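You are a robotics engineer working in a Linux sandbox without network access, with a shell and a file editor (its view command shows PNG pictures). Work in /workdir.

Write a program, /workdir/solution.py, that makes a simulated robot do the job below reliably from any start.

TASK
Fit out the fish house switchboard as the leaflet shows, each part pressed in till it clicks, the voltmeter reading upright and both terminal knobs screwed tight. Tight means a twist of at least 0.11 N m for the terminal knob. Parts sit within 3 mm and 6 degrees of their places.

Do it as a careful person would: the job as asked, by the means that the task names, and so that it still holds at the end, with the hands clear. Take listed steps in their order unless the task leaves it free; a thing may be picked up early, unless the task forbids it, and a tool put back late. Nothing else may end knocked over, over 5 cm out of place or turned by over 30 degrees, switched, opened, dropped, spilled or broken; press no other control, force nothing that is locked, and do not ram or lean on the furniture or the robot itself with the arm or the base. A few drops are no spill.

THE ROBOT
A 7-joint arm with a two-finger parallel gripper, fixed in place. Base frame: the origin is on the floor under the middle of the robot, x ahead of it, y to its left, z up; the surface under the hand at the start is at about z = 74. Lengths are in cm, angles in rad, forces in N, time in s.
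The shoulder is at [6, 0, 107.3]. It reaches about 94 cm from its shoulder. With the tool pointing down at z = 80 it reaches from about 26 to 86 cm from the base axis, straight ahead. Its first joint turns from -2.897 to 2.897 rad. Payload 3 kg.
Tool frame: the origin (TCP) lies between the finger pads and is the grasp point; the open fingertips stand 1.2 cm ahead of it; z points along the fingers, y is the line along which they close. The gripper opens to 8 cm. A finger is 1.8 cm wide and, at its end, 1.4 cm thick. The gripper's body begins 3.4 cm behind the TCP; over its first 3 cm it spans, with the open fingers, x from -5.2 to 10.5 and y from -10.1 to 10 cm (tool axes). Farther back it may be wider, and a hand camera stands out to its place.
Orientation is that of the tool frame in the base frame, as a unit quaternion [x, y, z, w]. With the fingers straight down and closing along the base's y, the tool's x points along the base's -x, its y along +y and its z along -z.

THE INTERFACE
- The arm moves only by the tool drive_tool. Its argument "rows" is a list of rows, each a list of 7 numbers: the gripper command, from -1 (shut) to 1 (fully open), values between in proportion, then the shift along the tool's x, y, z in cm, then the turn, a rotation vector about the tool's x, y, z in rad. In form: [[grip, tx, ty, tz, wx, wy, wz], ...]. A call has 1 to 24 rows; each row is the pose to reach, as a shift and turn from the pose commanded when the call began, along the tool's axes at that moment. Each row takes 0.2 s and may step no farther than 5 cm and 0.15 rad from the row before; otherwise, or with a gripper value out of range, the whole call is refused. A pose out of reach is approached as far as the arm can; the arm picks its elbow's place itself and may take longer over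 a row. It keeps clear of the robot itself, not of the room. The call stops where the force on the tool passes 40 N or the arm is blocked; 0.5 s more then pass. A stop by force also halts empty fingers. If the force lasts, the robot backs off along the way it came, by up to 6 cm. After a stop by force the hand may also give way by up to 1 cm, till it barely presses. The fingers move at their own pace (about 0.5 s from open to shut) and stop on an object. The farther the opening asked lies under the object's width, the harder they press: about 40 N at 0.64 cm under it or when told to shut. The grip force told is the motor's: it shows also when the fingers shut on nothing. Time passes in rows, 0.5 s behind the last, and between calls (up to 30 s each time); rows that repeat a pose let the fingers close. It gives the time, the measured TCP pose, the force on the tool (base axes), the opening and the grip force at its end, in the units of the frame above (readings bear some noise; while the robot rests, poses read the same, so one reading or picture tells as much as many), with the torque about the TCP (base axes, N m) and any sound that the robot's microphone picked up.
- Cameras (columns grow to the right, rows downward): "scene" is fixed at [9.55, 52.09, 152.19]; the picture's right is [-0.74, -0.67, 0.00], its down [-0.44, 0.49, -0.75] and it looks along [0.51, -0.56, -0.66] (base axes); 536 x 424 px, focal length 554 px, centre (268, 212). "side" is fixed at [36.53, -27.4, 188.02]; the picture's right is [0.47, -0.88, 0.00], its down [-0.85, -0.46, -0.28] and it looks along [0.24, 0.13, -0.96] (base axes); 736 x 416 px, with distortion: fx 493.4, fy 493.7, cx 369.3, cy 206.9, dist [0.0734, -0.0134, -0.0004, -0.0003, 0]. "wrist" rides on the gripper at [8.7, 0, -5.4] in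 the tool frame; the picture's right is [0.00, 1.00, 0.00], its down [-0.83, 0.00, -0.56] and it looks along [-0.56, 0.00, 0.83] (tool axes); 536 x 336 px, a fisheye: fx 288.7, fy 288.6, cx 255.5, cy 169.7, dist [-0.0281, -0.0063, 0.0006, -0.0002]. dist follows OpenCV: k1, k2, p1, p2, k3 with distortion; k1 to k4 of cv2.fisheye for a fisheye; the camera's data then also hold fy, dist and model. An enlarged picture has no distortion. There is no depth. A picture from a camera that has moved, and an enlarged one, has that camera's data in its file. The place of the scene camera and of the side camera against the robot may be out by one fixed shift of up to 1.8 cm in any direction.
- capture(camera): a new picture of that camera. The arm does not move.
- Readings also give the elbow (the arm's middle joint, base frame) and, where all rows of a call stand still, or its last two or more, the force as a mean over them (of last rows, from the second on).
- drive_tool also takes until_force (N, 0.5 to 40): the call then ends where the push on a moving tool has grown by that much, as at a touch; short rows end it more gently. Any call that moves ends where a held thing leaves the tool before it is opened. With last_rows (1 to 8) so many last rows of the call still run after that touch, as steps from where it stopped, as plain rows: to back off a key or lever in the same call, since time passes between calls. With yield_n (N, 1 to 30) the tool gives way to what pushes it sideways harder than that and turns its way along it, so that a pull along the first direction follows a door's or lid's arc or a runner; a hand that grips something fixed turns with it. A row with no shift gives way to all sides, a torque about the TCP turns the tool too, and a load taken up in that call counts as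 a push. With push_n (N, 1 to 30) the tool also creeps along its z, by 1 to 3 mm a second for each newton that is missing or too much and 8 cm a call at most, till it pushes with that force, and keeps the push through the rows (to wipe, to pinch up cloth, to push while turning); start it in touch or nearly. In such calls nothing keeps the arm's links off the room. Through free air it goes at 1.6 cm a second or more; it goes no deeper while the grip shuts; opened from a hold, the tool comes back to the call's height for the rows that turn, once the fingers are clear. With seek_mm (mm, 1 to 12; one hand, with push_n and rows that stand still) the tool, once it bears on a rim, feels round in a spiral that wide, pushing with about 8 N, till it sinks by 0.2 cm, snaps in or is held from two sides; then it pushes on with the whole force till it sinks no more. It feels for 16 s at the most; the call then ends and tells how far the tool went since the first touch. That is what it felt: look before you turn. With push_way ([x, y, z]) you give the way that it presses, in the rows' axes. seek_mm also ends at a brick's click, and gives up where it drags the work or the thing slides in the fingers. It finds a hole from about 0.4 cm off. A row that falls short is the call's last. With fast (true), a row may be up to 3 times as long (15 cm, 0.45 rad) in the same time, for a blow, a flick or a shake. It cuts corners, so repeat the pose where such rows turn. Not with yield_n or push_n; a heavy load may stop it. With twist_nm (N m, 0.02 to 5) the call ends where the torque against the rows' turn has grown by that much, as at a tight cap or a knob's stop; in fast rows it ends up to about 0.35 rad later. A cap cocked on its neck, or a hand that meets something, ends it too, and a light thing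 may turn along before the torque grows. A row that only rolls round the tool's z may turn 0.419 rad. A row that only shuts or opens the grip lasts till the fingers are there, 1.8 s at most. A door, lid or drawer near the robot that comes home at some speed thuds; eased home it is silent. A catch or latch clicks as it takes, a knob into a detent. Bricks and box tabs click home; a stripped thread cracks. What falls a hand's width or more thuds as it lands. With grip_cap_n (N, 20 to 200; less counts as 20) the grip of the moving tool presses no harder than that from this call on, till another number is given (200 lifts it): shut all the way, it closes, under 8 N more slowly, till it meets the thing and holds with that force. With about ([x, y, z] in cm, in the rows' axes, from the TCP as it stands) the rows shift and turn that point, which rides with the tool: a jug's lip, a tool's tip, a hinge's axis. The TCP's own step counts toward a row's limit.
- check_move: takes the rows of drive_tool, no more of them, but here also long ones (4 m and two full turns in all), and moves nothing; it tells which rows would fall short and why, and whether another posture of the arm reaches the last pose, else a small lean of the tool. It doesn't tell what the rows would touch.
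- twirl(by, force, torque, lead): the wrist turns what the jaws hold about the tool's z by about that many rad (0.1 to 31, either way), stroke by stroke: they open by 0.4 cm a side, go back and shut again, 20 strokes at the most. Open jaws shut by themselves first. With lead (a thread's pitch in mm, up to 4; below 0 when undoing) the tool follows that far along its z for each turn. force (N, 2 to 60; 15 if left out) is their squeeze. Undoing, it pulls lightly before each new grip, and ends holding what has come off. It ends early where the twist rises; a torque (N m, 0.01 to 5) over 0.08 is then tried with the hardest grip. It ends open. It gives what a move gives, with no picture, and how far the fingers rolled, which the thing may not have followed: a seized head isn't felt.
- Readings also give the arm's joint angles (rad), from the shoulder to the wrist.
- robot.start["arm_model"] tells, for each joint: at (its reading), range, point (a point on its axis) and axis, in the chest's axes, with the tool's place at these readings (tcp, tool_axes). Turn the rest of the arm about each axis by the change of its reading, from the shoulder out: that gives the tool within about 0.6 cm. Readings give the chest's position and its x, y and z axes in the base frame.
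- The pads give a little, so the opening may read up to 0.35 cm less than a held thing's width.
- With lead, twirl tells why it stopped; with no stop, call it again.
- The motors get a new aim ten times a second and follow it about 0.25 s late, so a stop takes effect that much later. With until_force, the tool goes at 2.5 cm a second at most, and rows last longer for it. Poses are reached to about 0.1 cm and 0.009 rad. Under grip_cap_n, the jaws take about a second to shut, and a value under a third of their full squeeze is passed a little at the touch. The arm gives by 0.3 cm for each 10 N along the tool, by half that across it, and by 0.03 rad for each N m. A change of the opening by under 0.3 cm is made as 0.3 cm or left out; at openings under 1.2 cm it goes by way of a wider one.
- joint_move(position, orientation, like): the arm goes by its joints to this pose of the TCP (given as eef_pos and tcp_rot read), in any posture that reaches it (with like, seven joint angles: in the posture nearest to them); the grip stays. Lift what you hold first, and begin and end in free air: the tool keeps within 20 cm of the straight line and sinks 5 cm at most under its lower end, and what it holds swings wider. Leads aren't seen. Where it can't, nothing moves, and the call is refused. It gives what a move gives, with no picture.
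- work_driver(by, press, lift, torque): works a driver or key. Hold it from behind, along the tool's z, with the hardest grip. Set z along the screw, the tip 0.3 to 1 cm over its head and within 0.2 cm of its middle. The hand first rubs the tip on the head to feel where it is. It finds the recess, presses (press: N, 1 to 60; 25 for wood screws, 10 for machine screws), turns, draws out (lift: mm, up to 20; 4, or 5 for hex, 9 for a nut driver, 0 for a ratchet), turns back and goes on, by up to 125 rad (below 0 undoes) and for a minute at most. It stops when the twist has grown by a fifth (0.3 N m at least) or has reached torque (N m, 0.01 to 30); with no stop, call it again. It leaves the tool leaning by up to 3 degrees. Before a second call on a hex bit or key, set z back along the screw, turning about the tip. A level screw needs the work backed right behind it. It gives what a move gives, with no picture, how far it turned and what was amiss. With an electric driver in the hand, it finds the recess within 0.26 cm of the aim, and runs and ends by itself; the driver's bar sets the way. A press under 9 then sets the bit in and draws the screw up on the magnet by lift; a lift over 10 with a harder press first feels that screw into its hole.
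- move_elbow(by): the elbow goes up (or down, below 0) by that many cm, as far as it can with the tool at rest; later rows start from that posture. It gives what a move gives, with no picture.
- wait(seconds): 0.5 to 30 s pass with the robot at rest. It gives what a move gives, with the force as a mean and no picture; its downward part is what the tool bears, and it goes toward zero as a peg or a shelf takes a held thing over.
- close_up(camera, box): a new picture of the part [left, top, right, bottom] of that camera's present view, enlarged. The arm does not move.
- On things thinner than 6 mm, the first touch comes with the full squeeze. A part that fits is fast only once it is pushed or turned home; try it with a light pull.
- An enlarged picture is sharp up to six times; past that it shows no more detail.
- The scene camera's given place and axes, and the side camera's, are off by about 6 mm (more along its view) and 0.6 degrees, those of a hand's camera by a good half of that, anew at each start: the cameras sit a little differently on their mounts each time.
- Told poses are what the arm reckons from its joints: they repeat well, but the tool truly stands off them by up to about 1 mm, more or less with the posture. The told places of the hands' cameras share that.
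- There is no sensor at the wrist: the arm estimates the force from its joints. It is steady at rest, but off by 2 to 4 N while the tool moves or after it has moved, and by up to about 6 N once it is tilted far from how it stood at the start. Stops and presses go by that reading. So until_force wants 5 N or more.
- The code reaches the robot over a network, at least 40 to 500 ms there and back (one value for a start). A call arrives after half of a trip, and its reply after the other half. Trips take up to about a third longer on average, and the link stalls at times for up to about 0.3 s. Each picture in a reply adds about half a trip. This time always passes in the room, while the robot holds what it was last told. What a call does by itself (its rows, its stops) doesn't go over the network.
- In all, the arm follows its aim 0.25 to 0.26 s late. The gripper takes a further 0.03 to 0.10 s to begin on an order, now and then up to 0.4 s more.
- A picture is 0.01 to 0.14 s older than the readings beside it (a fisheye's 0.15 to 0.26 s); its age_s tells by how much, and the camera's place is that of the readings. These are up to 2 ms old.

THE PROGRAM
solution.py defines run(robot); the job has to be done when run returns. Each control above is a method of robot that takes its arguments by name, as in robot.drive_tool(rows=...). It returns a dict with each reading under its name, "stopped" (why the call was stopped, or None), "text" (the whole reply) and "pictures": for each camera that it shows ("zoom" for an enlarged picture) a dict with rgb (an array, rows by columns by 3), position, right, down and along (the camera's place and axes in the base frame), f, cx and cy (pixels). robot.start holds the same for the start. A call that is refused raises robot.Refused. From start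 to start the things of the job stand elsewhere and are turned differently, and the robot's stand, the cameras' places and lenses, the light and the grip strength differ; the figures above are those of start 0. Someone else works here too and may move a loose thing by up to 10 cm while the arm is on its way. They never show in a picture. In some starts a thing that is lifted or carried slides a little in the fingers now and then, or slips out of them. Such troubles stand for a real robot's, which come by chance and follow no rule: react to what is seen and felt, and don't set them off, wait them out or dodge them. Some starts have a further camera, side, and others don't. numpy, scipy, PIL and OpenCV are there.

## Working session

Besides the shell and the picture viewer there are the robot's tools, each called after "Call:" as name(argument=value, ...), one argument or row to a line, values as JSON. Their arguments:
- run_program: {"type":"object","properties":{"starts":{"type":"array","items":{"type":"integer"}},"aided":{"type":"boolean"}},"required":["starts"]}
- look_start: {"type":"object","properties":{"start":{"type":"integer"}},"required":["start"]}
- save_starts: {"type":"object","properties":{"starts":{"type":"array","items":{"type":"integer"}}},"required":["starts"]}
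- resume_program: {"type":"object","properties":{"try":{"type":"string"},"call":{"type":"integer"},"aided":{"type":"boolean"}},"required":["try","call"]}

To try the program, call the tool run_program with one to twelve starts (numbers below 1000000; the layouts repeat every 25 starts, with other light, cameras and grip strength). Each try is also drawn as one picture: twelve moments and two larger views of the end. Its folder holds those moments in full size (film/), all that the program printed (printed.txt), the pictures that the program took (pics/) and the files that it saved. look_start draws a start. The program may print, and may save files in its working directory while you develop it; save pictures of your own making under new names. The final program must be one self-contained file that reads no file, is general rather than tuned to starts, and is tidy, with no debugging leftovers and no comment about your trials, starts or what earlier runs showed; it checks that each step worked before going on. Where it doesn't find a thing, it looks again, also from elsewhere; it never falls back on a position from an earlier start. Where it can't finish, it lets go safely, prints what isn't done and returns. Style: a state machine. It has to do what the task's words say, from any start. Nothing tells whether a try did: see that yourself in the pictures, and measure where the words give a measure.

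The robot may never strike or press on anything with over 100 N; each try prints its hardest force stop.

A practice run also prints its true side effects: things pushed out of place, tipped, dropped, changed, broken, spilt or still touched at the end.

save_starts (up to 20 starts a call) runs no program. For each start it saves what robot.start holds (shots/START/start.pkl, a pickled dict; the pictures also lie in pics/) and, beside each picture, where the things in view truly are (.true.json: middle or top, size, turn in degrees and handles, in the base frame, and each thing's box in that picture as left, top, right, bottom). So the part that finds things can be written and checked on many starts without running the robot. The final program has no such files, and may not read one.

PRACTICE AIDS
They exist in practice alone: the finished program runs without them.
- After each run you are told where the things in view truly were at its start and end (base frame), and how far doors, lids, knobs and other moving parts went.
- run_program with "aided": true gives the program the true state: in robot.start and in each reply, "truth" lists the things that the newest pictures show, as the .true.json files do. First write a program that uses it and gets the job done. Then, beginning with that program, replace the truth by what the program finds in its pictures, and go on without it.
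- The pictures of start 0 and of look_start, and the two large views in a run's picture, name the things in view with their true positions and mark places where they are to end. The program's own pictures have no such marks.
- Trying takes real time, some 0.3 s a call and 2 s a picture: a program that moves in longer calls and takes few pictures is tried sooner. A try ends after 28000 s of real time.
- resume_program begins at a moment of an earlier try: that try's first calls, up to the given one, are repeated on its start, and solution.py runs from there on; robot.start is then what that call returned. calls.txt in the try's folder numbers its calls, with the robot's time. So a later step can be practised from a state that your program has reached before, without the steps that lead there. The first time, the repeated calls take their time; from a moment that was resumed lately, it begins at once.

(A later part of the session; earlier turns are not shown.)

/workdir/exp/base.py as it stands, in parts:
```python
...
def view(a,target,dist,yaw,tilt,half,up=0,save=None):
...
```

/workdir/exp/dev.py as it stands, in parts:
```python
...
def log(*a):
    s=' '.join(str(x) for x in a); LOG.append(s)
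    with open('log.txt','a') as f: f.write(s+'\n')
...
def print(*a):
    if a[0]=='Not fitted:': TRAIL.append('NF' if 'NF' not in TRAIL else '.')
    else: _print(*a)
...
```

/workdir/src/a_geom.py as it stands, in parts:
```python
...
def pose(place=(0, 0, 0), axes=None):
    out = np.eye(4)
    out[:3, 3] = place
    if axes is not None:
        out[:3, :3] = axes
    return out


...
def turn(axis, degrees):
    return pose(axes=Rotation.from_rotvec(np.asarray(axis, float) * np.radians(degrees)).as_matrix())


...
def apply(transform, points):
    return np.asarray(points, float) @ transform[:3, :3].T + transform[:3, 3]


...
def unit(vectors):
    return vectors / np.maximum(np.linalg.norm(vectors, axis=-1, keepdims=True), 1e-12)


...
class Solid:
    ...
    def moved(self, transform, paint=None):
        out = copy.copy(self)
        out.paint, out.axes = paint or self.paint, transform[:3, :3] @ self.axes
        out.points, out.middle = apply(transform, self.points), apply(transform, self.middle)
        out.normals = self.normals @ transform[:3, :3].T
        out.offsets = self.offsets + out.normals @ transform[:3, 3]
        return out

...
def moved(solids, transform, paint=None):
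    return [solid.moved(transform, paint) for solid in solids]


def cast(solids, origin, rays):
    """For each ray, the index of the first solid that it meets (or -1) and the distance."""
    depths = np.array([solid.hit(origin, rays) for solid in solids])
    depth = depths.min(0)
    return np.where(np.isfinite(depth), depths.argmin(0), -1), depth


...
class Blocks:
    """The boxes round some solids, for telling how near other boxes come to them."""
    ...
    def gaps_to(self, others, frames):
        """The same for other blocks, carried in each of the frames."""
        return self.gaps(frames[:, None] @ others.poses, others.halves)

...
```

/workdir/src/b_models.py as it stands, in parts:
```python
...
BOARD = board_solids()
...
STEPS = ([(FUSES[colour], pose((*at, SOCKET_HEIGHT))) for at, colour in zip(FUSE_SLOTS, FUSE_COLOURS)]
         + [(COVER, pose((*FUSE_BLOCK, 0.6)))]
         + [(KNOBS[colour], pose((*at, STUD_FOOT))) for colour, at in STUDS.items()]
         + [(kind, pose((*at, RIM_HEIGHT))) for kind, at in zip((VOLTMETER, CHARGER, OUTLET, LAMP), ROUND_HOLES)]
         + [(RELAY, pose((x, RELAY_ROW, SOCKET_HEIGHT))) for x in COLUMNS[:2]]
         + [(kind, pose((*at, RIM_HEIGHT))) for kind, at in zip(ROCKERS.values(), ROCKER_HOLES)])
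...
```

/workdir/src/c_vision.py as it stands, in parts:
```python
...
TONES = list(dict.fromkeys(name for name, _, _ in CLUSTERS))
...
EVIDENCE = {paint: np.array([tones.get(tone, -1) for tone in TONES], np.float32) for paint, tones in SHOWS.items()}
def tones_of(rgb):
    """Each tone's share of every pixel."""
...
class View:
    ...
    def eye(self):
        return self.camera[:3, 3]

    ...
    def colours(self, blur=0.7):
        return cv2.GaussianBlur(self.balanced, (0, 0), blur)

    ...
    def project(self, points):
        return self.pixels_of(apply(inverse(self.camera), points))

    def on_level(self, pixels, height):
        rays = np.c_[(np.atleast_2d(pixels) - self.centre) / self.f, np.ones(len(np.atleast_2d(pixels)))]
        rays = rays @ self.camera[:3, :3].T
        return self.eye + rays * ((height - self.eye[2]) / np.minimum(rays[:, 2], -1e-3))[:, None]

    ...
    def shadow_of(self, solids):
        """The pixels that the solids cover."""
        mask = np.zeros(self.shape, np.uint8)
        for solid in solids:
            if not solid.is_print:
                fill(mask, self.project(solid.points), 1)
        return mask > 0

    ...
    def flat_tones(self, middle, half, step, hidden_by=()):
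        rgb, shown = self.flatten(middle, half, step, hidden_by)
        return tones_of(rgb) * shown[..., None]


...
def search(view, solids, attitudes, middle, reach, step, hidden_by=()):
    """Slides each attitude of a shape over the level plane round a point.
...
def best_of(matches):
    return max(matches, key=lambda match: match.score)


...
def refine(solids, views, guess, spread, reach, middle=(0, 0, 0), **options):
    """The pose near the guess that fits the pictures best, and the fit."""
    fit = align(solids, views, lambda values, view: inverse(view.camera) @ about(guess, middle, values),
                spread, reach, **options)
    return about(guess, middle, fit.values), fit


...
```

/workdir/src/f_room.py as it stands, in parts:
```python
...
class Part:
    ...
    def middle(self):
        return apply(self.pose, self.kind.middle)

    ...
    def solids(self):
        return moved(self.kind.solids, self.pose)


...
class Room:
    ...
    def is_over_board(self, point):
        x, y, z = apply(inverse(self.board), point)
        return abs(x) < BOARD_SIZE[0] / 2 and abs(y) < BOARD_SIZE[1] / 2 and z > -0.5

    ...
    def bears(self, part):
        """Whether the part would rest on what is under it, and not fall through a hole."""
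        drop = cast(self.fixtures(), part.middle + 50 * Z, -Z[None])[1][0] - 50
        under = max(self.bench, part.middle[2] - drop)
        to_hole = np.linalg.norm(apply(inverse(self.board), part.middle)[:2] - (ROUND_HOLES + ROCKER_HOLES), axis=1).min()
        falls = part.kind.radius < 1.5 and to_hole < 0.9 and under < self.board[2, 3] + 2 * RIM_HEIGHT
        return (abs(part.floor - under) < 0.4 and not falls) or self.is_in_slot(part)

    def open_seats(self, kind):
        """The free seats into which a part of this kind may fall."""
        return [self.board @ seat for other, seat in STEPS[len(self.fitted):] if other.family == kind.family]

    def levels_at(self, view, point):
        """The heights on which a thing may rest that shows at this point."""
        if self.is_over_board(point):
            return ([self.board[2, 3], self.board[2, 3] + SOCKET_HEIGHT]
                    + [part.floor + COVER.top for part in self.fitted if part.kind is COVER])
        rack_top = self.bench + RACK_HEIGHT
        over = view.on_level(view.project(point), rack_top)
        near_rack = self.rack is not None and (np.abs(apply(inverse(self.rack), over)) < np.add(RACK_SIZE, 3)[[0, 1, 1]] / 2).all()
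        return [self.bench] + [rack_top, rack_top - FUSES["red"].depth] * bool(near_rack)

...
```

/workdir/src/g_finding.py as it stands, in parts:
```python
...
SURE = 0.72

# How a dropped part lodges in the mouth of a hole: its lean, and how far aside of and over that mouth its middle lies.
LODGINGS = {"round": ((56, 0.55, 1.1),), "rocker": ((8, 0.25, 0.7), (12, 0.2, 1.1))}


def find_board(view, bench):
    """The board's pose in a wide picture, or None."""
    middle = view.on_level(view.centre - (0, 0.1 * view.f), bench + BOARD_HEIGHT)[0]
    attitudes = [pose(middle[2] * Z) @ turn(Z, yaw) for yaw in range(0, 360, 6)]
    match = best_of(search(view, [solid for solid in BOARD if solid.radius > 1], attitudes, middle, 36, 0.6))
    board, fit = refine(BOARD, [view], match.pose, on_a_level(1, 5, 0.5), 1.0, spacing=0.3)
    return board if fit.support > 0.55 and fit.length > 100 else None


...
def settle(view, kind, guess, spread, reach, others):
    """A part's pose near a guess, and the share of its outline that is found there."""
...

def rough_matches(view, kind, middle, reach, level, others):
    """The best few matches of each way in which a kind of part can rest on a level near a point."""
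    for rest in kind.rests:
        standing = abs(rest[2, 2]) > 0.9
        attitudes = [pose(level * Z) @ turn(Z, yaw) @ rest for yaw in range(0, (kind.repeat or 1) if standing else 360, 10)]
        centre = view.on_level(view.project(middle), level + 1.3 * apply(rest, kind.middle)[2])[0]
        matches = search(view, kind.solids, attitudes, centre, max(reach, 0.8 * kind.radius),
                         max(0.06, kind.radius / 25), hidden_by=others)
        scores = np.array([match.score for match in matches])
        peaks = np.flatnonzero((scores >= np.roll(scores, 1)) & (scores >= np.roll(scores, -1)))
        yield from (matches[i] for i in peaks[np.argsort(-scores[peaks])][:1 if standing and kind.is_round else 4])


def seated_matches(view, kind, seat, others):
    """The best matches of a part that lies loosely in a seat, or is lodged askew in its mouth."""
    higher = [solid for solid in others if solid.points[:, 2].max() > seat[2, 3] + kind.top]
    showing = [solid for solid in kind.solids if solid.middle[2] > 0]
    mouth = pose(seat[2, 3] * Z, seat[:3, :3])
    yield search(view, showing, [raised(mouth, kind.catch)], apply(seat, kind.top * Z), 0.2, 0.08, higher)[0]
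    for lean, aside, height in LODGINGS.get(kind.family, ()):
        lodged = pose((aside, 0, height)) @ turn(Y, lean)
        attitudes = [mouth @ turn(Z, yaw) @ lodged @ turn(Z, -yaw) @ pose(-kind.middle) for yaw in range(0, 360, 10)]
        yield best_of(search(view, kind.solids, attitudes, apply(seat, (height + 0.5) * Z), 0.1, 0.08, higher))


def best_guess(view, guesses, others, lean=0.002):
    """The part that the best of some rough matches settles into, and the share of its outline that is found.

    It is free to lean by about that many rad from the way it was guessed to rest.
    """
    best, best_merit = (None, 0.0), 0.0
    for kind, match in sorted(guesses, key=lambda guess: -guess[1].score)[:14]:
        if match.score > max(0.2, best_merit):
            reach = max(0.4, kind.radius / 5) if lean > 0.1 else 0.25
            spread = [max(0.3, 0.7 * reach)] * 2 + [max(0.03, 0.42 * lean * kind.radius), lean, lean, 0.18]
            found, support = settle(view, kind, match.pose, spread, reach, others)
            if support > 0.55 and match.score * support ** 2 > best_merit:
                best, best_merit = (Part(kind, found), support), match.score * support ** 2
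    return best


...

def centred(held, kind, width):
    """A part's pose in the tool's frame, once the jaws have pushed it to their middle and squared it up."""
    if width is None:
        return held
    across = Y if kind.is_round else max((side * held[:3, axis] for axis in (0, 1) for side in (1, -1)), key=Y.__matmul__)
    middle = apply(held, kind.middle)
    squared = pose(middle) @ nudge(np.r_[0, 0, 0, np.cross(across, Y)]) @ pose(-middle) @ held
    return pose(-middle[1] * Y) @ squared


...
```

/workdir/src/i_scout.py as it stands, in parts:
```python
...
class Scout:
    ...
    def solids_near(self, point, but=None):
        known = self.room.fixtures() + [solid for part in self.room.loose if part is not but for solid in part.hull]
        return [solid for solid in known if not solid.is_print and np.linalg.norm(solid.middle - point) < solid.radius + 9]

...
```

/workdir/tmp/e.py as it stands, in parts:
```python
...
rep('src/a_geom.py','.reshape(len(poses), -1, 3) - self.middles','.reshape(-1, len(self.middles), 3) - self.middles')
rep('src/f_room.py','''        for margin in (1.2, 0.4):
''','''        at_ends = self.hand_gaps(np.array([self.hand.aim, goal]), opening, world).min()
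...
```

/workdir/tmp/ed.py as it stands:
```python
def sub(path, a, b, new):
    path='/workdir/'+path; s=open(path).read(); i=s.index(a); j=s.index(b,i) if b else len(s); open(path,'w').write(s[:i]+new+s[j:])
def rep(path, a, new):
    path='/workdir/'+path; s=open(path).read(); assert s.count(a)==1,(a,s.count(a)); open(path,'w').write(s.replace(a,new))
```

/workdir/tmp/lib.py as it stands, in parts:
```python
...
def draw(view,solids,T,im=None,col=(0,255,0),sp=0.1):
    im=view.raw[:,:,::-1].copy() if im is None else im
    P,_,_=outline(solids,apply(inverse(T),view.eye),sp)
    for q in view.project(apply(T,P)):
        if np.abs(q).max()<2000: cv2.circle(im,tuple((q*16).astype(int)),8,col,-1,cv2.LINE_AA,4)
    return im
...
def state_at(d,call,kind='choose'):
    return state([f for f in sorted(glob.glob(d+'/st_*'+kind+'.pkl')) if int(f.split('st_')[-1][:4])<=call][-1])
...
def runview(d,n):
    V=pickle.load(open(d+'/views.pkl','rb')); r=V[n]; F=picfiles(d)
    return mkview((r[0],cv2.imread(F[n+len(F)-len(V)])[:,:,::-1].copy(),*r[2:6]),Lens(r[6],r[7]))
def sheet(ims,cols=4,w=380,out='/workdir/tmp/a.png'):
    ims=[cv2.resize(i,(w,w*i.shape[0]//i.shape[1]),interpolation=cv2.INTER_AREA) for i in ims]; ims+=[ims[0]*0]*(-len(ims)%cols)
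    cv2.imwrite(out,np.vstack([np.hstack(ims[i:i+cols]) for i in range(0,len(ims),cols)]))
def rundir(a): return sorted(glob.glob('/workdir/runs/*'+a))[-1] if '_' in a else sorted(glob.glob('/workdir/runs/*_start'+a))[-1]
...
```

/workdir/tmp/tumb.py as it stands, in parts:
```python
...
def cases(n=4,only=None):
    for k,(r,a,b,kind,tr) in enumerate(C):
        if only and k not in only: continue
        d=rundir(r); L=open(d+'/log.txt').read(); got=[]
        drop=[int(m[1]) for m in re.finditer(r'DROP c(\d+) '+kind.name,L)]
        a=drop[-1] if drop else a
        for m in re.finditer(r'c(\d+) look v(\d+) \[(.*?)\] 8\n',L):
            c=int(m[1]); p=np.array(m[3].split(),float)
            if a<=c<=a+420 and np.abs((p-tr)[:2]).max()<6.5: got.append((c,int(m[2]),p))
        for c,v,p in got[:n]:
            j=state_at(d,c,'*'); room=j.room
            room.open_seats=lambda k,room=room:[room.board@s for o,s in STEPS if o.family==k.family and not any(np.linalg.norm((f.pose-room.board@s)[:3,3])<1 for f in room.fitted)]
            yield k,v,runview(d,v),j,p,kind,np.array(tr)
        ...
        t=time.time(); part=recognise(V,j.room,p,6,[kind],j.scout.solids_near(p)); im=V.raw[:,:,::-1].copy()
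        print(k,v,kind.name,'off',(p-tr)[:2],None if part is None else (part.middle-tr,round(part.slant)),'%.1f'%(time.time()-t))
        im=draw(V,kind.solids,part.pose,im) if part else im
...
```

View /workdir/tmp/a.png

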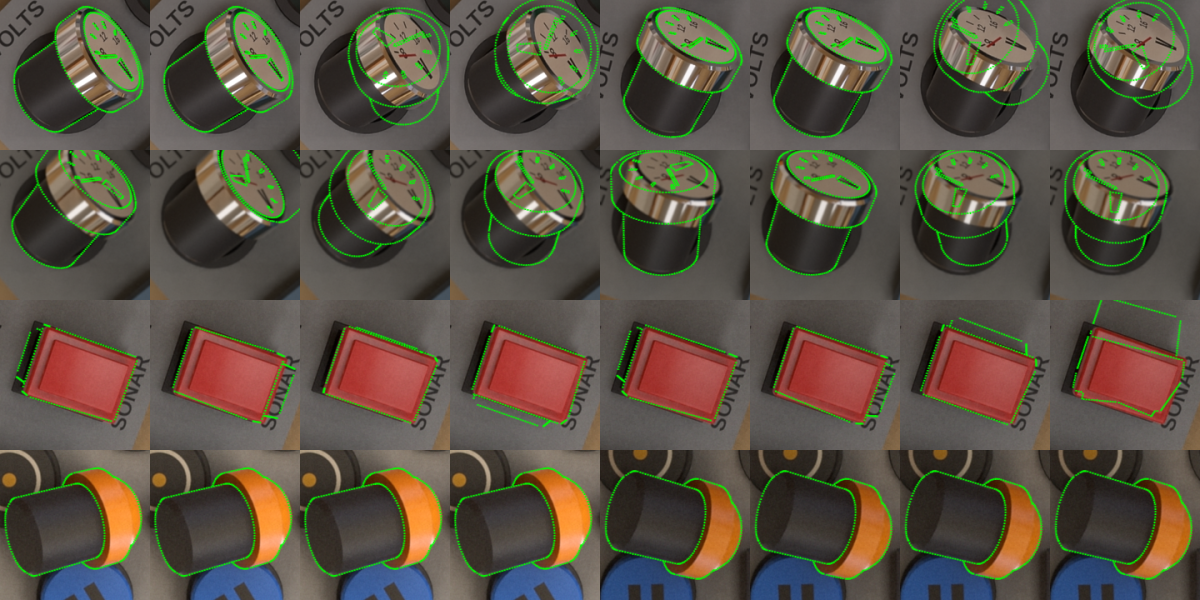

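```bash
cd /workdir/tmp && cat > tumb3.py <<'E'
from tumb import *
def tumbled_matches(view, kind, middle, reach, others,H):
    centre = middle + 2 * Z
    for slant, roll in itertools.product((12,35, 60, 85, 115, 150), (0,) if kind.is_round else (0, 90)):
        attitudes = [pose((middle[2]+h) * Z) @ turn(Z, yaw) @ turn(Y, slant) @ turn(Z, roll) @ pose(-kind.middle) for yaw in range(0, 360, 10) for h in H]
        ms=search(view, kind.solids, attitudes, centre, reach, kind.radius / 20, others)
        yield from sorted(ms,key=lambda m:-m.score)[:2]
by={}
for k,v,V,j,p,kind,tr in cases(4,only=[int(a) for a in sys.argv[1:]]):
    others=j.scout.solids_near(p); t=time.time()
    M=sorted(tumbled_matches(V,kind,p,6,[],(1,1.7,2.4,3.1)),key=lambda m:-m.score)[:6]; R=[]
    for m in M:
        T,s=settle(V,kind,m.pose,[.5,.5,1,.3,.3,.2],.4,others); R.append((m.score*s*s,m,T,s))
    _,m,T,s=max(R,key=lambda r:r[0]); P=Part(kind,T); P0=Part(kind,m.pose)
    print(k,v,kind.name,'%.1f   %.1f %.2f sl%.0f'%(time.time()-t,m.score,m.share,P0.slant),(P0.middle-tr).round(1),'-> sl%.0f s%.2f'%(P.slant,s),(P.middle-tr).round(2))
    by.setdefault(k,[]).append((V,T,s,kind,tr,others))
for k,L in by.items():
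    V,T,s,kind,tr,others=max(L,key=lambda l:l[2])
    for reach in (.5,.2,.1): T,fit=refine(kind.solids,[l[0] for l in L],T,[.5,.5,1,.3,.3,.2],reach,middle=kind.middle,spacing=kind.radius/20,blockers=lambda _:others)
    P=Part(kind,T); print('multi',k,(P.middle-tr).round(2),'sl%.0f s%.2f'%(P.slant,fit.support),fit.doubt)
E
FIRST=3 OMP_NUM_THREADS=1 python tumb3.py
```

```text
0 168 voltmeter 1.7   15.8 0.88 sl60 [0.2 0.  1.1] -> sl64 s0.74 [-0.02  0.04  0.75]
0 209 voltmeter 1.8   15.6 0.87 sl60 [0.2 0.  1.1] -> sl64 s0.74 [-0.05  0.03  0.72]
0 309 voltmeter 1.7   15.5 0.86 sl60 [0.2 0.  1.1] -> sl64 s0.76 [-0.02  0.02  0.7 ]
1 467 USB charger 1.2   17.6 0.84 sl60 [0.2 0.2 1.8] -> sl55 s0.96 [0.07 0.01 0.17]
1 469 USB charger 1.2   18.1 0.92 sl60 [ 0.2 -0.2  1.1] -> sl55 s0.97 [ 0.08 -0.12  0.18]
1 515 USB charger 1.3   17.2 0.86 sl60 [0.2 0.2 1.1] -> sl59 s0.69 [0.18 0.22 0.9 ]
1 517 USB charger 1.2   17.1 0.87 sl60 [ 0.1 -0.3  1.1] -> sl56 s0.76 [ 0.11 -0.28  0.73]
2 827 red rocker 1.7   14.2 1.01 sl35 [0.1 0.1 0.1] -> sl36 s0.96 [0.14 0.02 0.65]
2 864 red rocker 1.7   14.4 0.98 sl35 [0.1 0.1 0.8] -> sl36 s0.91 [0.17 0.02 0.68]
2 974 red rocker 1.7   14.2 0.96 sl35 [ 0.1 -0.   0.8] -> sl36 s0.94 [ 0.16 -0.05  0.73]
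3 81 voltmeter 1.7   16.0 0.84 sl60 [ 0.6 -3.4  1.8] -> sl65 s0.54 [ 0.55 -3.38  0.51]
3 123 voltmeter 1.7   16.2 0.84 sl60 [ 0.6 -3.6  1.8] -> sl66 s0.42 [ 0.45 -3.45  2.39]
3 199 voltmeter 1.7   16.0 0.84 sl60 [ 0.6 -3.6  1.8] -> sl66 s0.43 [ 0.47 -3.45  2.17]
3 270 voltmeter 1.7   16.2 0.86 sl60 [ 0.7 -3.3  1.8] -> sl69 s0.44 [ 0.6  -3.36  1.71]
4 302 power outlet 1.3   16.8 0.93 sl115 [0.1 0.2 1.1] -> sl123 s0.70 [0.07 0.2  0.8 ]
4 383 power outlet 1.3   19.1 0.88 sl60 [0.1 0.2 1.8] -> sl56 s0.62 [-0.02  0.12  1.21]
4 458 power outlet 1.3   19.3 0.89 sl60 [0.1 0.  1.8] -> sl56 s0.62 [-0.02  0.12  1.17]
5 155 red rocker 1.6   11.2 0.76 sl35 [ 0.  -0.3  1.1] -> sl23 s0.85 [-0.02 -0.29  0.2 ]
5 218 red rocker 1.7   10.4 0.78 sl12 [-0.2 -0.2  0.4] -> sl11 s0.89 [-0.08 -0.2   0.28]
6 167 lamp 1.0   16.4 0.76 sl115 [ 0.1 -0.1  1. ] -> sl114 s0.90 [-0.1  -0.06  0.1 ]
6 214 lamp 1.0   18.0 0.88 sl115 [-0.1 -0.   0.3] -> sl113 s0.91 [-0.11 -0.05  0.11]
6 271 lamp 1.0   17.5 0.81 sl115 [ 0.1 -0.1  1. ] -> sl114 s0.91 [-0.12 -0.05  0.09]
6 338 lamp 1.0   18.2 0.84 sl115 [ 0.1 -0.1  1. ] -> sl113 s0.89 [-0.09 -0.05  0.08]
multi 0 [-0.03  0.03  0.71] sl64 s0.73 [0.01 0.01 0.07 0.01 0.02 0.01]
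multi 1 [ 0.05 -0.05 -0.06] sl54 s0.93 [0.01 0.01 0.03 0.02 0.01 0.02]
multi 2 [0.16 0.02 0.67] sl36 s0.94 [0.01 0.01 0.08 0.01 0.01 0.01]
multi 3 [ 0.48 -3.42  0.32] sl65 s0.46 [0.01 0.01 0.09 0.01 0.02 0.01]
multi 4 [0.02 0.13 0.75] sl126 s0.62 [0.01 0.01 0.08 0.04 0.07 0.05]
multi 5 [-0.22 -0.07  0.24] sl10 s0.98 [0.17 0.18 0.99 0.28 0.28 0.03]
multi 6 [-0.1  -0.05  0.09] sl114 s0.91 [0.01 0.01 0.05 0.07 0.03 0.03]
```

```bash
cd /workdir/tmp && cp -r ../src ../src_042 && cat > e1.py <<'E'
from ed import sub, rep
G='src/g_finding.py'
sub(G,'\n# How a dropped part lodges','\n\ndef find_board','TUMBLED_SLANTS, TUMBLED_HEIGHTS = (12, 35, 60, 85, 115, 150), (1.1, 2.1)\n')
sub(G,'def seated_matches(','def centred(','''def seated_match(view, kind, seat, others):
    """The match of a part that lies loosely in a seat."""
    higher = [solid for solid in others if solid.points[:, 2].max() > seat[2, 3] + kind.top]
    showing = [solid for solid in kind.solids if solid.middle[2] > 0]
    attitude = pose((seat[2, 3] + kind.catch) * Z, seat[:3, :3])
    return search(view, showing, [attitude], apply(seat, kind.top * Z), 0.2, 0.08, higher)[0]


def tumbled_matches(view, kind, point, reach):
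    """The best matches of a part that lies askew over a point, for a few slants and heights."""
    for slant, height, roll in itertools.product(TUMBLED_SLANTS, TUMBLED_HEIGHTS, (0,) if kind.is_round else (0, 90)):
        centre, askew = point + height * Z, turn(Y, slant) @ turn(Z, roll) @ pose(-kind.middle)
        attitudes = [pose(centre[2] * Z) @ turn(Z, yaw) @ askew for yaw in range(0, 360, 10)]
        yield best_of(search(view, kind.solids, attitudes, centre, reach, max(0.08, kind.radius / 20)))


def best_guess(view, guesses, others, lean=0.002):
    """The part that the best of some rough matches settles into, and the share of its outline that is found.

    It is free to lean by about that many rad from the way it was guessed to rest.
    """
    best, best_merit = (None, 0.0), 0.0
    for kind, match in sorted(guesses, key=lambda guess: -guess[1].score)[:14]:
        if match.score > max(0.2, best_merit):
            reach = max(0.4, kind.radius / 5) if lean > 0.1 else 0.25
            spread = [max(0.3, 0.7 * reach)] * 2 + [max(0.03, lean * kind.radius), lean, lean, 0.18]
            found, support = settle(view, kind, match.pose, spread, reach, others)
            if support > 0.55 and match.score * support ** 2 > best_merit:
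                best, best_merit = (Part(kind, found), support), match.score * support ** 2
    return best


def recognise(view, room, middle, reach, kinds, others):
    """The part that best explains what shows near a point, or None. It may lean on one of the other solids."""
    guesses = []
    for level in room.levels_at(view, middle):
        higher = [solid for solid in others if solid.points[:, 2].max() > level + 0.7]
        areas = view.flat_tones(middle, reach + 1, 0.1, higher).sum((0, 1)) * 0.1 ** 2
        guesses += [(kind, match) for kind in kinds if areas[TONES.index(kind.colour)] > 0.25
                    for match in rough_matches(view, kind, middle, reach, level, higher)
                    if match.share > 0.4 and room.bears(Part(kind, match.pose))]
    part, support = best_guess(view, guesses, others)
    seats = [(kind, seat) for kind in kinds for seat in room.open_seats(kind)
             if np.linalg.norm((seat[:3, 3] - middle)[:2]) < reach + 1]
    seated = [(kind, seated_match(view, kind, seat, others)) for kind, seat in seats]
    seated_part, seated_support = best_guess(view, [guess for guess in seated if guess[1].share > 0.55], others, 0.08)
    if seated_support > max(support - 0.1, SURE):
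        return seated_part
    if support < SURE and others:
        groups = [guesses]
        if room.is_over_board(middle):
            places = [(kind, seat[:3, 3], 1.2) for kind, seat in seats] + [(kind, middle, reach) for kind in kinds]
            groups += [[(place[0], match) for match in tumbled_matches(view, *place) if match.share > 0.65] for place in places]
        leaning_part, better = max((best_guess(view, group, others, 0.3) for group in groups), key=lambda best: best[1])
        DBG.append((seated_support,better,leaning_part))
        if better > SURE + 0.08 * (not room.is_over_board(middle)) and Blocks(others).gaps_to(Blocks(leaning_part.hull), np.eye(4)[None])[0] < 0.2:
            return leaning_part
    return part if support >= SURE or not room.is_over_board(middle) else None

DBG=[]
''')
E
cat ed.py; python e1.py; sed -i "s/round(part.slant)),'%.1f'%(time.time()-t))/round(part.slant)),'%.1f'%(time.time()-t),[(round(a,2),round(b,2),c and round(c.slant)) for a,b,c in DBG[-1:]]); DBG.clear()/" tumb.py; FIRST=3 OMP_NUM_THREADS=1 python tumb.py; head -8 ../src/g_finding.py
```

```text
def sub(path, a, b, new):
    path='/workdir/'+path; s=open(path).read(); i=s.index(a); j=s.index(b,i) if b else len(s); open(path,'w').write(s[:i]+new+s[j:])
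def rep(path, a, new):
    path='/workdir/'+path; s=open(path).read(); assert s.count(a)==1,(a,s.count(a)); open(path,'w').write(s.replace(a,new))
0 168 voltmeter off [-1.16 -0.95] (array([-0.02,  0.04,  0.73]), 64) 6.1 [(0.0, np.float32(0.75), 64)]
0 209 voltmeter off [-1.16 -0.95] (array([-0.05,  0.03,  0.72]), 64) 6.1 [(0.0, np.float32(0.74), 64)]
0 309 voltmeter off [-1.16 -0.95] (array([-0.02,  0.02,  0.69]), 64) 5.8 [(0.0, np.float32(0.76), 64)]
1 467 USB charger off [-0.66  4.05] (array([0.07, 0.01, 0.15]), 55) 2.5 [(0.0, np.float32(0.97), 55)]
1 469 USB charger off [-0.66 -5.95] (array([ 0.08, -0.12,  0.18]), 55) 3.5 [(0.0, np.float32(0.97), 55)]
1 515 USB charger off [-0.66  4.05] (array([ 0.05, -0.03,  0.09]), 55) 2.7 [(0.0, np.float32(0.99), 55)]
1 517 USB charger off [-0.66 -5.95] (array([ 0.06, -0.14,  0.18]), 55) 3.1 [(0.0, np.float32(0.99), 55)]
2 827 red rocker off [ 1.84 -0.05] (array([0.14, 0.02, 0.65]), 36) 2.6 [(np.float32(0.58), np.float32(0.96), 36)]
2 864 red rocker off [ 1.84 -0.05] (array([ 0.17, -0.02,  0.71]), 36) 2.8 [(np.float32(0.61), np.float32(0.92), 36)]
2 974 red rocker off [ 1.84 -0.05] (array([0.16, 0.  , 0.71]), 36) 2.9 [(np.float32(0.61), np.float32(0.93), 36)]
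3 81 voltmeter off [-0.77 -1.16] (array([ 0.55, -0.19,  0.47]), 63) 5.6 [(0.0, np.float32(0.77), 63)]
3 123 voltmeter off [-0.77 -1.16] (array([ 0.52, -0.22,  0.43]), 63) 5.9 [(0.0, np.float32(0.75), 63)]
3 199 voltmeter off [-0.77 -1.16] (array([ 0.51, -0.22,  0.47]), 63) 5.9 [(0.0, np.float32(0.74), 63)]
3 270 voltmeter off [-0.77 -1.16] (array([ 0.57, -0.18,  0.45]), 63) 6.0 [(0.0, np.float32(0.76), 63)]
4 302 power outlet off [-1.17  0.54] None 4.6 [(0.0, np.float32(0.99), 165)]
4 383 power outlet off [-1.17  0.54] None 4.7 [(0.0, np.float32(1.0), 164)]
4 458 power outlet off [-1.17  0.54] None 5.1 [(0.0, np.float32(1.0), 164)]
5 155 red rocker off [ 1.14 -1.28] (array([ 0.05, -0.24,  0.72]), 19) 3.0 [(0.0, np.float32(0.94), 19)]
5 218 red rocker off [ 1.14 -1.28] (array([ 0.01, -0.27,  0.34]), 23) 3.3 [(0.0, np.float32(0.88), 23)]
6 167 lamp off [-0.07 -2.8 ] (array([-0.1 , -0.06,  0.1 ]), 114) 1.4 [(0.0, np.float32(0.9), 114)]
6 214 lamp off [-0.07 -2.8 ] (array([-0.11, -0.05,  0.11]), 113) 1.4 [(0.0, np.float32(0.91), 113)]
6 271 lamp off [-0.07 -2.8 ] (array([-0.12, -0.05,  0.08]), 114) 1.4 [(0.0, np.float32(0.9), 114)]
6 338 lamp off [-0.07 -2.8 ] (array([-0.09, -0.05,  0.08]), 113) 1.4 [(0.0, np.float32(0.89), 113)]
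# ---------------------------------------------------------------- finding things

SURE = 0.72
TUMBLED_SLANTS, TUMBLED_HEIGHTS = (12, 35, 60, 85, 115, 150), (1.1, 2.1)


def find_board(view, bench):
    """The board's pose in a wide picture, or None."""
```

```bash
cd /workdir/tmp && cat > e1.py <<'E'
from ed import sub, rep
G='src/g_finding.py'
sub(G,'def best_guess(','def centred(','''def best_guess(view, guesses, others, lean=0.002, is_likely=lambda part: True):
    """The part that the best of some rough matches settles into, and the share of its outline that is found.

    It is free to lean by about that many rad from the way it was guessed to rest.
    """
    best, best_merit = (None, 0.0), 0.0
    for kind, match in sorted(guesses, key=lambda guess: -guess[1].score)[:14]:
        if match.score > max(0.2, best_merit):
            reach = max(0.4, kind.radius / 5) if lean > 0.1 else 0.25
            spread = [max(0.3, 0.7 * reach)] * 2 + [max(0.03, lean * kind.radius), lean, lean, 0.18]
            found, support = settle(view, kind, match.pose, spread, reach, others)
            if support > 0.55 and match.score * support ** 2 > best_merit and is_likely(Part(kind, found)):
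                best, best_merit = (Part(kind, found), support), match.score * support ** 2
    return best


def leaning_guess(view, room, guesses, others):
    """The same for a part that is propped up by another solid, and isn't just a fixture of its own colour."""
    def is_likely(part):
        beside = ~view.shadow_of(room.painted(part.kind.colour))[view.shadow_of(part.solids)]
        return beside.sum() > 0.3 * beside.size and Blocks(others).gaps_to(Blocks(part.hull), np.eye(4)[None])[0] < 0.2
    return best_guess(view, guesses, others, 0.3, is_likely)


def recognise(view, room, middle, reach, kinds, others):
    """The part that best explains what shows near a point, or None. It may rest, lie in a seat or lean on something."""
    resting = []
    for level in room.levels_at(view, middle):
        higher = [solid for solid in others if solid.points[:, 2].max() > level + 0.7]
        areas = view.flat_tones(middle, reach + 1, 0.1, higher).sum((0, 1)) * 0.1 ** 2
        resting += [(kind, match) for kind in kinds if areas[TONES.index(kind.colour)] > 0.25
                    for match in rough_matches(view, kind, middle, reach, level, higher)
                    if match.share > 0.4 and room.bears(Part(kind, match.pose))]
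    part, support = best_guess(view, resting, others)
    seats = [(kind, seat) for kind in kinds for seat in room.open_seats(kind)
             if np.linalg.norm((seat[:3, 3] - middle)[:2]) < reach + 1]
    seated = [(kind, seated_match(view, kind, seat, others)) for kind, seat in seats]
    seated_part, seated_support = best_guess(view, [guess for guess in seated if guess[1].share > 0.55], others, 0.08)
    if seated_support > max(support - 0.1, SURE):
        return seated_part
    if support >= SURE or not others:
        return part
    if not room.is_over_board(middle):
        leaning_part, better = leaning_guess(view, room, resting, others)
        return leaning_part if better > SURE + 0.08 else part
    places = [(kind, seat[:3, 3], 1.2) for kind, seat in seats] + [(kind, middle, reach) for kind in kinds]
    tumbled = [[(place[0], match) for match in tumbled_matches(view, *place) if match.share > 0.65] for place in places]
    leaning_part, better = max((leaning_guess(view, room, guesses, others) for guesses in tumbled + [resting]),
                               key=lambda best: best[1])
    DBG.append((seated_support,better,leaning_part))
    return leaning_part if better >= SURE else None

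DBG=[]
''')
rep('src/f_room.py','''    def levels_at(self''','''    def painted(self, colour):
        """The solids of the board and of its fitted parts that are of one colour."""
        return (moved([solid for solid in BOARD if solid.paint == colour], self.board)
                + [solid for part in self.fitted if part.kind.colour == colour for solid in part.solids])

    def levels_at(self''')
E
python e1.py;  FIRST=3 OMP_NUM_THREADS=1 python tumb.py 4 1 | cut -c1-140
cat > tfp.py <<'E'
# false positives: every board look of 041 with every kind that isn't fitted yet
from lib import *
import re
from multiprocessing import Pool
def one(a):
    r,c,v,p=a; d=rundir(r); j=state_at(d,c,'*'); room=j.room; V=runview(d,v); out=[]
    room.open_seats=lambda k:[room.board@s for o,s in STEPS if o.family==k.family and not any(np.linalg.norm((f.pose-room.board@s)[:3,3])<1 for f in room.fitted)]
    left=[k for k,s in STEPS if not any(np.linalg.norm((f.pose-room.board@s)[:3,3])<1 and f.kind.family==k.family for f in room.fitted)]
    for kind in dict.fromkeys(left):
        DBG.clear(); part=recognise(V,room,p,6,[kind],j.scout.solids_near(p)); P=part or (DBG and DBG[0][2])
        if P and (part or DBG[0][1]>0.62):
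            s=DBG[0][1] if DBG else -1
            im=draw(V,kind.solids,P.pose); q=np.clip(V.project(P.middle).astype(int),90,446); im=im[q[1]-90:q[1]+90,q[0]-90:q[0]+90].copy()
            cv2.putText(im,'%s %.2f'%(kind.name,s),(2,14),0,.5,(0,255,255) if part else (255,255,255),1)
            out.append(('%s v%d %s %s sl%.0f s%.2f %s'%(r[4:],v,kind.name,P.middle,P.slant,s,'TAKEN' if part else ''),im))
    return out
A=[]
for r in sys.argv[1:]:
    L=open(rundir(r)+'/log.txt').read(); seen=set()
    for m in re.finditer(r'c(\d+) look v(\d+) \[(.*?)\] 8\n',L):
        c=int(m[1]); p=np.array(m[3].split(),float); n=L.count('\nCHECK',0,m.start()); key=(tuple(p.round()),n//4)
        if key not in seen: seen.add(key); A.append((r,c,int(m[2]),p))
print(len(A),flush=True)
R=[x for o in Pool(2).map(one,A,1) for x in o]
for t,_ in R: print(t)
sheet([im for _,im in R],10,150)
E
FIRST=3 OMP_NUM_THREADS=1 timeout 570 python tfp.py 041_start59 041_start50
```

```text
1 467 USB charger off [-0.66  4.05] (array([0.07, 0.01, 0.15]), 55) 2.7 [(0.0, np.float32(0.97), 55)]
1 469 USB charger off [-0.66 -5.95] (array([ 0.08, -0.12,  0.18]), 55) 3.6 [(0.0, np.float32(0.97), 55)]
1 515 USB charger off [-0.66  4.05] (array([ 0.05, -0.03,  0.09]), 55) 2.8 [(0.0, np.float32(0.99), 55)]
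1 517 USB charger off [-0.66 -5.95] (array([ 0.06, -0.14,  0.18]), 55) 3.7 [(0.0, np.float32(0.99), 55)]
4 302 power outlet off [-1.17  0.54] (array([0.11, 0.05, 0.14]), 54) 5.3 [(0.0, np.float32(0.86), 54)]
4 383 power outlet off [-1.17  0.54] (array([0.02, 0.13, 0.77]), 126) 5.4 [(0.0, np.float32(0.74), 126)]
4 458 power outlet off [-1.17  0.54] None 6.0 [(0.0, np.float32(0.72), 127)]
17
start59 v52 red fuse [ 60.85 -22.75  80.3 ] sl11 s0.92 TAKEN
start59 v52 yellow fuse [ 58.23 -17.65  79.13] sl76 s0.82 TAKEN
start59 v52 fuse cover [ 57.2  -23.26  77.64] sl141 s0.82 TAKEN
start59 v78 black knob [ 69.97 -23.59  80.45] sl0 s-1.00 TAKEN
start59 v78 red fuse [ 63.49 -17.68  79.1 ] sl180 s-1.00 TAKEN
start59 v78 yellow fuse [ 63.92 -24.61  79.17] sl82 s0.90 TAKEN
start59 v78 blue fuse [ 62.46 -18.4   82.11] sl79 s0.62 
start59 v118 green rocker [58.28 -0.49 80.04] sl7 s0.92 TAKEN
start59 v118 blue rocker [58.11 -5.8  80.29] sl177 s0.84 TAKEN
start59 v118 red rocker [58.11 -5.8  80.29] sl177 s0.84 TAKEN
start59 v136 red rocker [ 58.04 -11.9   80.1 ] sl14 s0.90 TAKEN
start59 v136 red fuse [ 56.15 -11.8   79.31] sl63 s0.88 TAKEN
start59 v136 blue fuse [59.51 -6.61 80.53] sl7 s0.79 TAKEN
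start59 v288 red fuse [ 60.89 -24.83  79.08] sl16 s0.87 TAKEN
start59 v288 yellow fuse [ 58.35 -17.87  79.11] sl90 s-1.00 TAKEN
start59 v288 blue fuse [ 58.75 -24.9   79.24] sl80 s0.77 TAKEN
start50 v53 blue fuse [ 58.33 -22.7   80.59] sl7 s0.98 TAKEN
start50 v53 fuse cover [ 58.95 -21.8   78.48] sl164 s0.76 TAKEN
start50 v53 yellow fuse [ 63.09 -24.9   79.01] sl85 s0.71 
start50 v66 black knob [ 70.03 -23.61  80.37] sl0 s-1.00 TAKEN
start50 v66 red fuse [ 63.54 -17.74  79.02] sl180 s-1.00 TAKEN
start50 v66 yellow fuse [ 64.1  -24.7   78.99] sl12 s0.86 TAKEN
start50 v88 USB charger [69.54 -5.64 79.83] sl61 s1.00 TAKEN
start50 v88 blue fuse [69.07 -3.67 79.17] sl42 s0.78 TAKEN
start50 v102 power outlet [ 70.4  -12.11  79.25] sl59 s0.94 TAKEN
start50 v102 blue fuse [68.73 -8.07 80.3 ] sl86 s0.64 
start50 v106 red fuse [ 63.56 -17.74  79.02] sl180 s-1.00 TAKEN
start50 v106 yellow fuse [ 64.25 -24.51  80.15] sl79 s0.88 TAKEN
start50 v108 green rocker [58.3  -6.7  79.99] sl156 s0.75 TAKEN
start50 v108 blue rocker [58.3  -6.7  79.99] sl156 s0.75 TAKEN
start50 v108 red rocker [58.3  -6.7  79.99] sl156 s0.75 TAKEN
start50 v108 yellow fuse [ 58.34 -17.27  79.08] sl102 s0.75 TAKEN
start50 v108 blue fuse [ 61.28 -16.85  79.  ] sl178 s0.64 
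start50 v147 green rocker [58.16 -0.68 80.4 ] sl164 s0.75 TAKEN
start50 v147 blue rocker [58.16 -0.68 80.34] sl164 s0.75 TAKEN
start50 v147 red rocker [58.16 -0.68 80.34] sl164 s0.75 TAKEN
start50 v147 blue fuse [64.96 -1.26 80.47] sl7 s0.70 
start50 v151 relay [ 56.43 -24.41  79.94] sl95 s0.67 
start50 v151 red fuse [ 61.26 -24.96  79.01] sl174 s0.69 
start50 v151 yellow fuse [ 63.62 -24.7   79.11] sl80 s0.92 TAKEN
start50 v151 blue fuse [ 58.19 -24.49  80.12] sl79 s0.87 TAKEN
start50 v190 green rocker [58.1  -0.49 79.97] sl8 s0.86 TAKEN
start50 v190 blue rocker [58.15 -5.83 79.89] sl157 s0.69 
start50 v190 red rocker [58.15 -5.83 79.89] sl157 s0.69 
```

View /workdir/tmp/a.png

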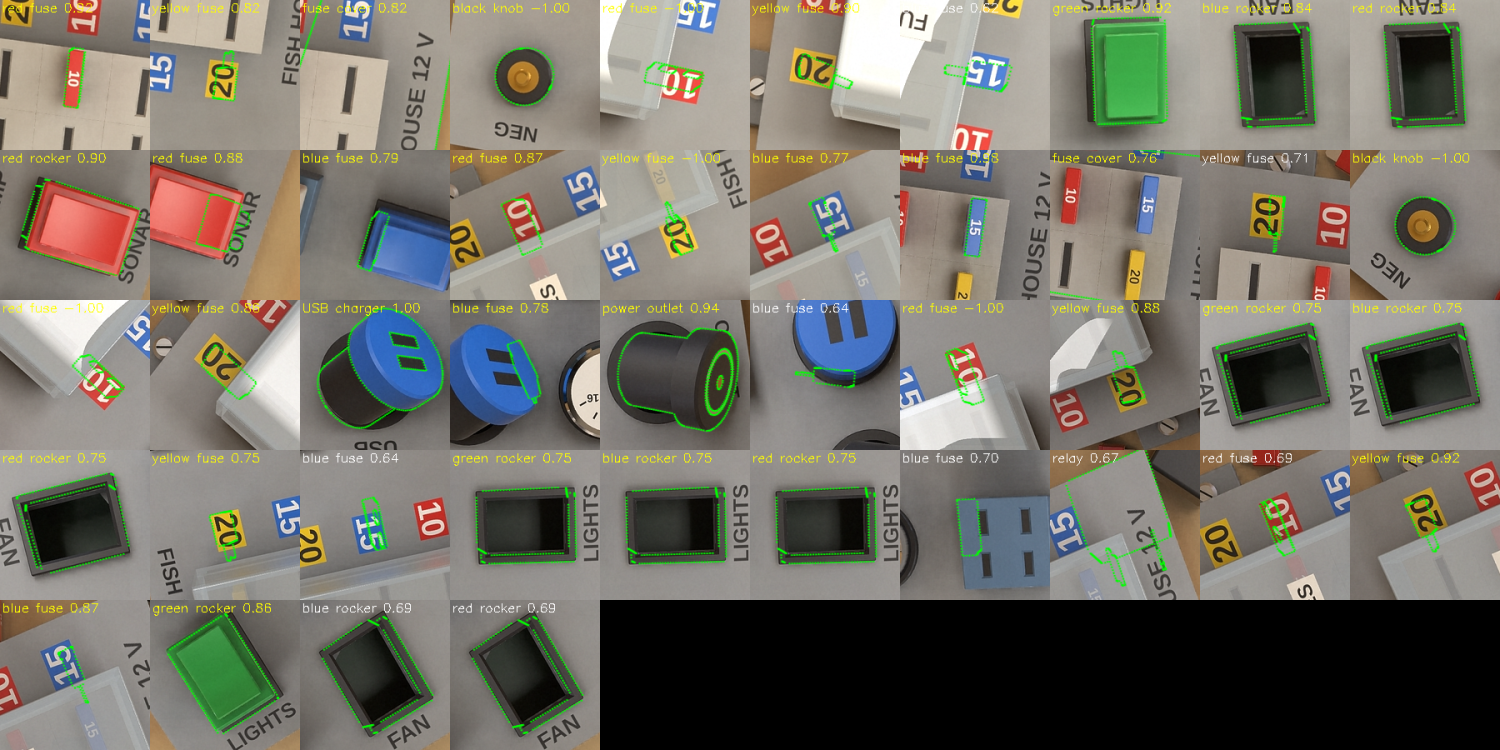

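```bash
cd /workdir/tmp && cat > e1.py <<'E'
from ed import sub, rep
G='src/g_finding.py'
rep(G,'(1.1, 2.1)','(1.1, 2.1, 3.3)')
sub(G,'def rough_matches(','def centred(','''def rough_matches(view, kind, middle, reach, level, others):
    """The best few matches of each way in which a kind of part can rest on a level near a point."""
    for rest in kind.rests:
        standing = abs(rest[2, 2]) > 0.9
        yaws = range(0, (kind.repeat or 1) if standing else 360, 10)
        centre = view.on_level(view.project(middle), level + 1.3 * apply(rest, kind.middle)[2])[0]
        matches = search(view, kind.solids, [pose(level * Z) @ turn(Z, yaw) @ rest for yaw in yaws], centre,
                         max(reach, 0.8 * kind.radius), max(0.06, kind.radius / 25), hidden_by=others)
        scores = np.array([match.score for match in matches])
        peaks = np.flatnonzero((scores >= np.roll(scores, 1)) & (scores >= np.roll(scores, -1)))
        yield from (matches[i] for i in peaks[np.argsort(-scores[peaks])][:1 if standing and kind.is_round else 4])


def resting_guesses(view, room, middle, reach, kinds, others):
    """Kinds of parts with their matches, on all the levels that may bear them near a point."""
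    guesses = []
    for level in room.levels_at(view, middle):
        higher = [solid for solid in others if solid.points[:, 2].max() > level + 0.7]
        areas = view.flat_tones(middle, reach + 1, 0.1, higher).sum((0, 1)) * 0.1 ** 2
        guesses += [(kind, match) for kind in kinds if areas[TONES.index(kind.colour)] > 0.25
                    for match in rough_matches(view, kind, middle, reach, level, higher)
                    if match.share > 0.4 and room.bears(Part(kind, match.pose))]
    return guesses


def seated_guesses(view, seats, others):
    """The same for parts that lie loosely in seats of their kind."""
    guesses = []
    for kind, seat in seats:
        higher = [solid for solid in others if solid.points[:, 2].max() > seat[2, 3] + kind.top]
        showing = [solid for solid in kind.solids if solid.middle[2] > 0]
        attitude = pose((seat[2, 3] + kind.catch) * Z, seat[:3, :3])
        guesses += [(kind, *search(view, showing, [attitude], apply(seat, kind.top * Z), 0.2, 0.08, higher))]
    return [(kind, match) for kind, match in guesses if match.share > 0.55]


def tumbled_guesses(view, room, kind, point, reach):
    """The same for a part that lies askew over a point of the board, at a few slants and heights."""
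    guesses = []
    for slant, height, roll in itertools.product(TUMBLED_SLANTS, TUMBLED_HEIGHTS, (0,) if kind.is_round else (0, 90)):
        centre = np.r_[point[:2], room.board[2, 3] + height]
        askew = turn(Y, slant) @ turn(Z, roll) @ pose(-kind.middle)
        attitudes = [pose(centre[2] * Z) @ turn(Z, yaw) @ askew for yaw in range(0, 360, 10)]
        guesses += [(kind, best_of(search(view, kind.solids, attitudes, centre, reach, max(0.08, kind.radius / 20))))]
    return [(kind, match) for kind, match in guesses if match.share > 0.65]


def best_guess(view, guesses, others, lean=0.002, is_likely=lambda part: True):
    """The part that the best of some guesses settles into, and the share of its outline that is found.

    It is free to lean by about that many rad from the way it was guessed to rest.
    """
    best, best_merit = (None, 0.0), 0.0
    for kind, match in sorted(guesses, key=lambda guess: -guess[1].score)[:14]:
        if match.score > max(0.2, best_merit):
            reach = max(0.4, kind.radius / 5) if lean > 0.1 else 0.25
            spread = [max(0.3, 0.7 * reach)] * 2 + [max(0.03, lean * kind.radius), lean, lean, 0.18]
            found, support = settle(view, kind, match.pose, spread, reach, others)
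            if support > 0.55 and match.score * support ** 2 > best_merit and is_likely(Part(kind, found)):
                best, best_merit = (Part(kind, found), support), match.score * support ** 2
    return best


def touches(part, others):
    return Blocks(others).gaps_to(Blocks(part.kind.hull), part.pose[None])[0] < 0.2


def stands_out(view, room, part):
    """Whether a part's paints fit a fair share of its pixels better than what is known to be on the board."""
    pixels = np.argwhere(view.shadow_of(part.solids))[::5]
    rays, tones = unit(view.on_level(pixels[:, ::-1], 0) - view.eye), tones_of(view.colours()[tuple(pixels.T)])

    def evidence(solids):
        paints = np.array([EVIDENCE[solid.paint] for solid in solids] + [EVIDENCE["any"]])
        return (tones * paints[cast(solids, view.eye, rays)[0]]).sum(1)

    known = moved(BOARD[1:], room.board) + [solid for fitted in room.fitted for solid in fitted.solids]
    SH.append((evidence(part.solids) - evidence(known) > 0.5).sum() /max(1,len(pixels))); part.sh=SH[-1]
    return (evidence(part.solids) - evidence(known) > 0.5).sum() > 0.15 * len(pixels)


def recognise(view, room, middle, reach, kinds, others):
    """The part that best explains what shows near a point, or None. It may lean on one of the other solids."""
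    if room.is_over_board(middle):
        return recognise_on_board(view, room, middle, reach, kinds, others)
    resting = resting_guesses(view, room, middle, reach, kinds, others)
    part, support = best_guess(view, resting, others)
    if support < SURE and others:
        leaning_part, better = best_guess(view, resting, others, 0.3, lambda guess: touches(guess, others))
        return leaning_part if better > SURE + 0.08 else part
    return part


def recognise_on_board(view, room, middle, reach, kinds, others):
    """The same for a part that has fallen into a seat, onto a level spot or askew on whatever is there."""
    def is_new(guess):
        return stands_out(view, room, guess)

    def is_propped(guess):
        return guess.middle[2] > room.board[2, 3] + guess.kind.radius / 5 and touches(guess, others) and is_new(guess)

    resting = resting_guesses(view, room, middle, reach, kinds, others)
    seats = [(kind, seat) for kind in kinds for seat in room.open_seats(kind)
             if np.linalg.norm((seat[:3, 3] - middle)[:2]) < reach + 1]
    part, support = max(best_guess(view, seated_guesses(view, seats, others), others, 0.08, is_new),
                        best_guess(view, resting, others, is_likely=is_new), key=lambda best: best[1])
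    if support < SURE:
        places = [(kind, seat[:3, 3], 1.2) for kind, seat in seats] + [(kind, middle, reach) for kind in kinds]
        groups = [resting] + [tumbled_guesses(view, room, *place) for place in places]
        part, support = max((best_guess(view, group, others, 0.3, is_propped) for group in groups),
                            key=lambda best: best[1])
    DBG.append((0,support,part))
    return part if support >= SURE else None

DBG=[];SH=[]
''')
sub('src/f_room.py','    def painted(self','    def levels_at(self','')
E
python e1.py; sed -i "s/P.slant,s,'TAKEN' if part else '')/P.slant,s,'%.2f'%P.sh+(' TAKEN' if part else ''))/; s/for kind in dict.fromkeys(left):/for kind in [k for k in dict.fromkeys(left) if not (k.family=='fuse' and any(f.kind is COVER for f in room.fitted))]:/" tfp.py
FIRST=3 OMP_NUM_THREADS=1 timeout 570 python tfp.py 041_start59 041_start50 041_start57 041_start54
```

```text
41multiprocessing.pool.RemoteTraceback: 
"""
Traceback (most recent call last):
  File "/workdir/tmp/tfp.py", line 15, in one
    out.append(('%s v%d %s %s sl%.0f s%.2f %s'%(r[4:],v,kind.name,P.middle,P.slant,s,'%.2f'%P.sh+(' TAKEN' if part else '')),im))
                                                                                            ^^^^
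AttributeError: 'Part' object has no attribute 'sh'
"""

The above exception was the direct cause of the following exception:

Traceback (most recent call last):
  File "/workdir/tmp/tfp.py", line 24, in <module>
    R=[x for o in Pool(2).map(one,A,1) for x in o]
                  ~~~~~~~~~~~^^^^^^^^^
AttributeError: 'Part' object has no attribute 'sh'
```

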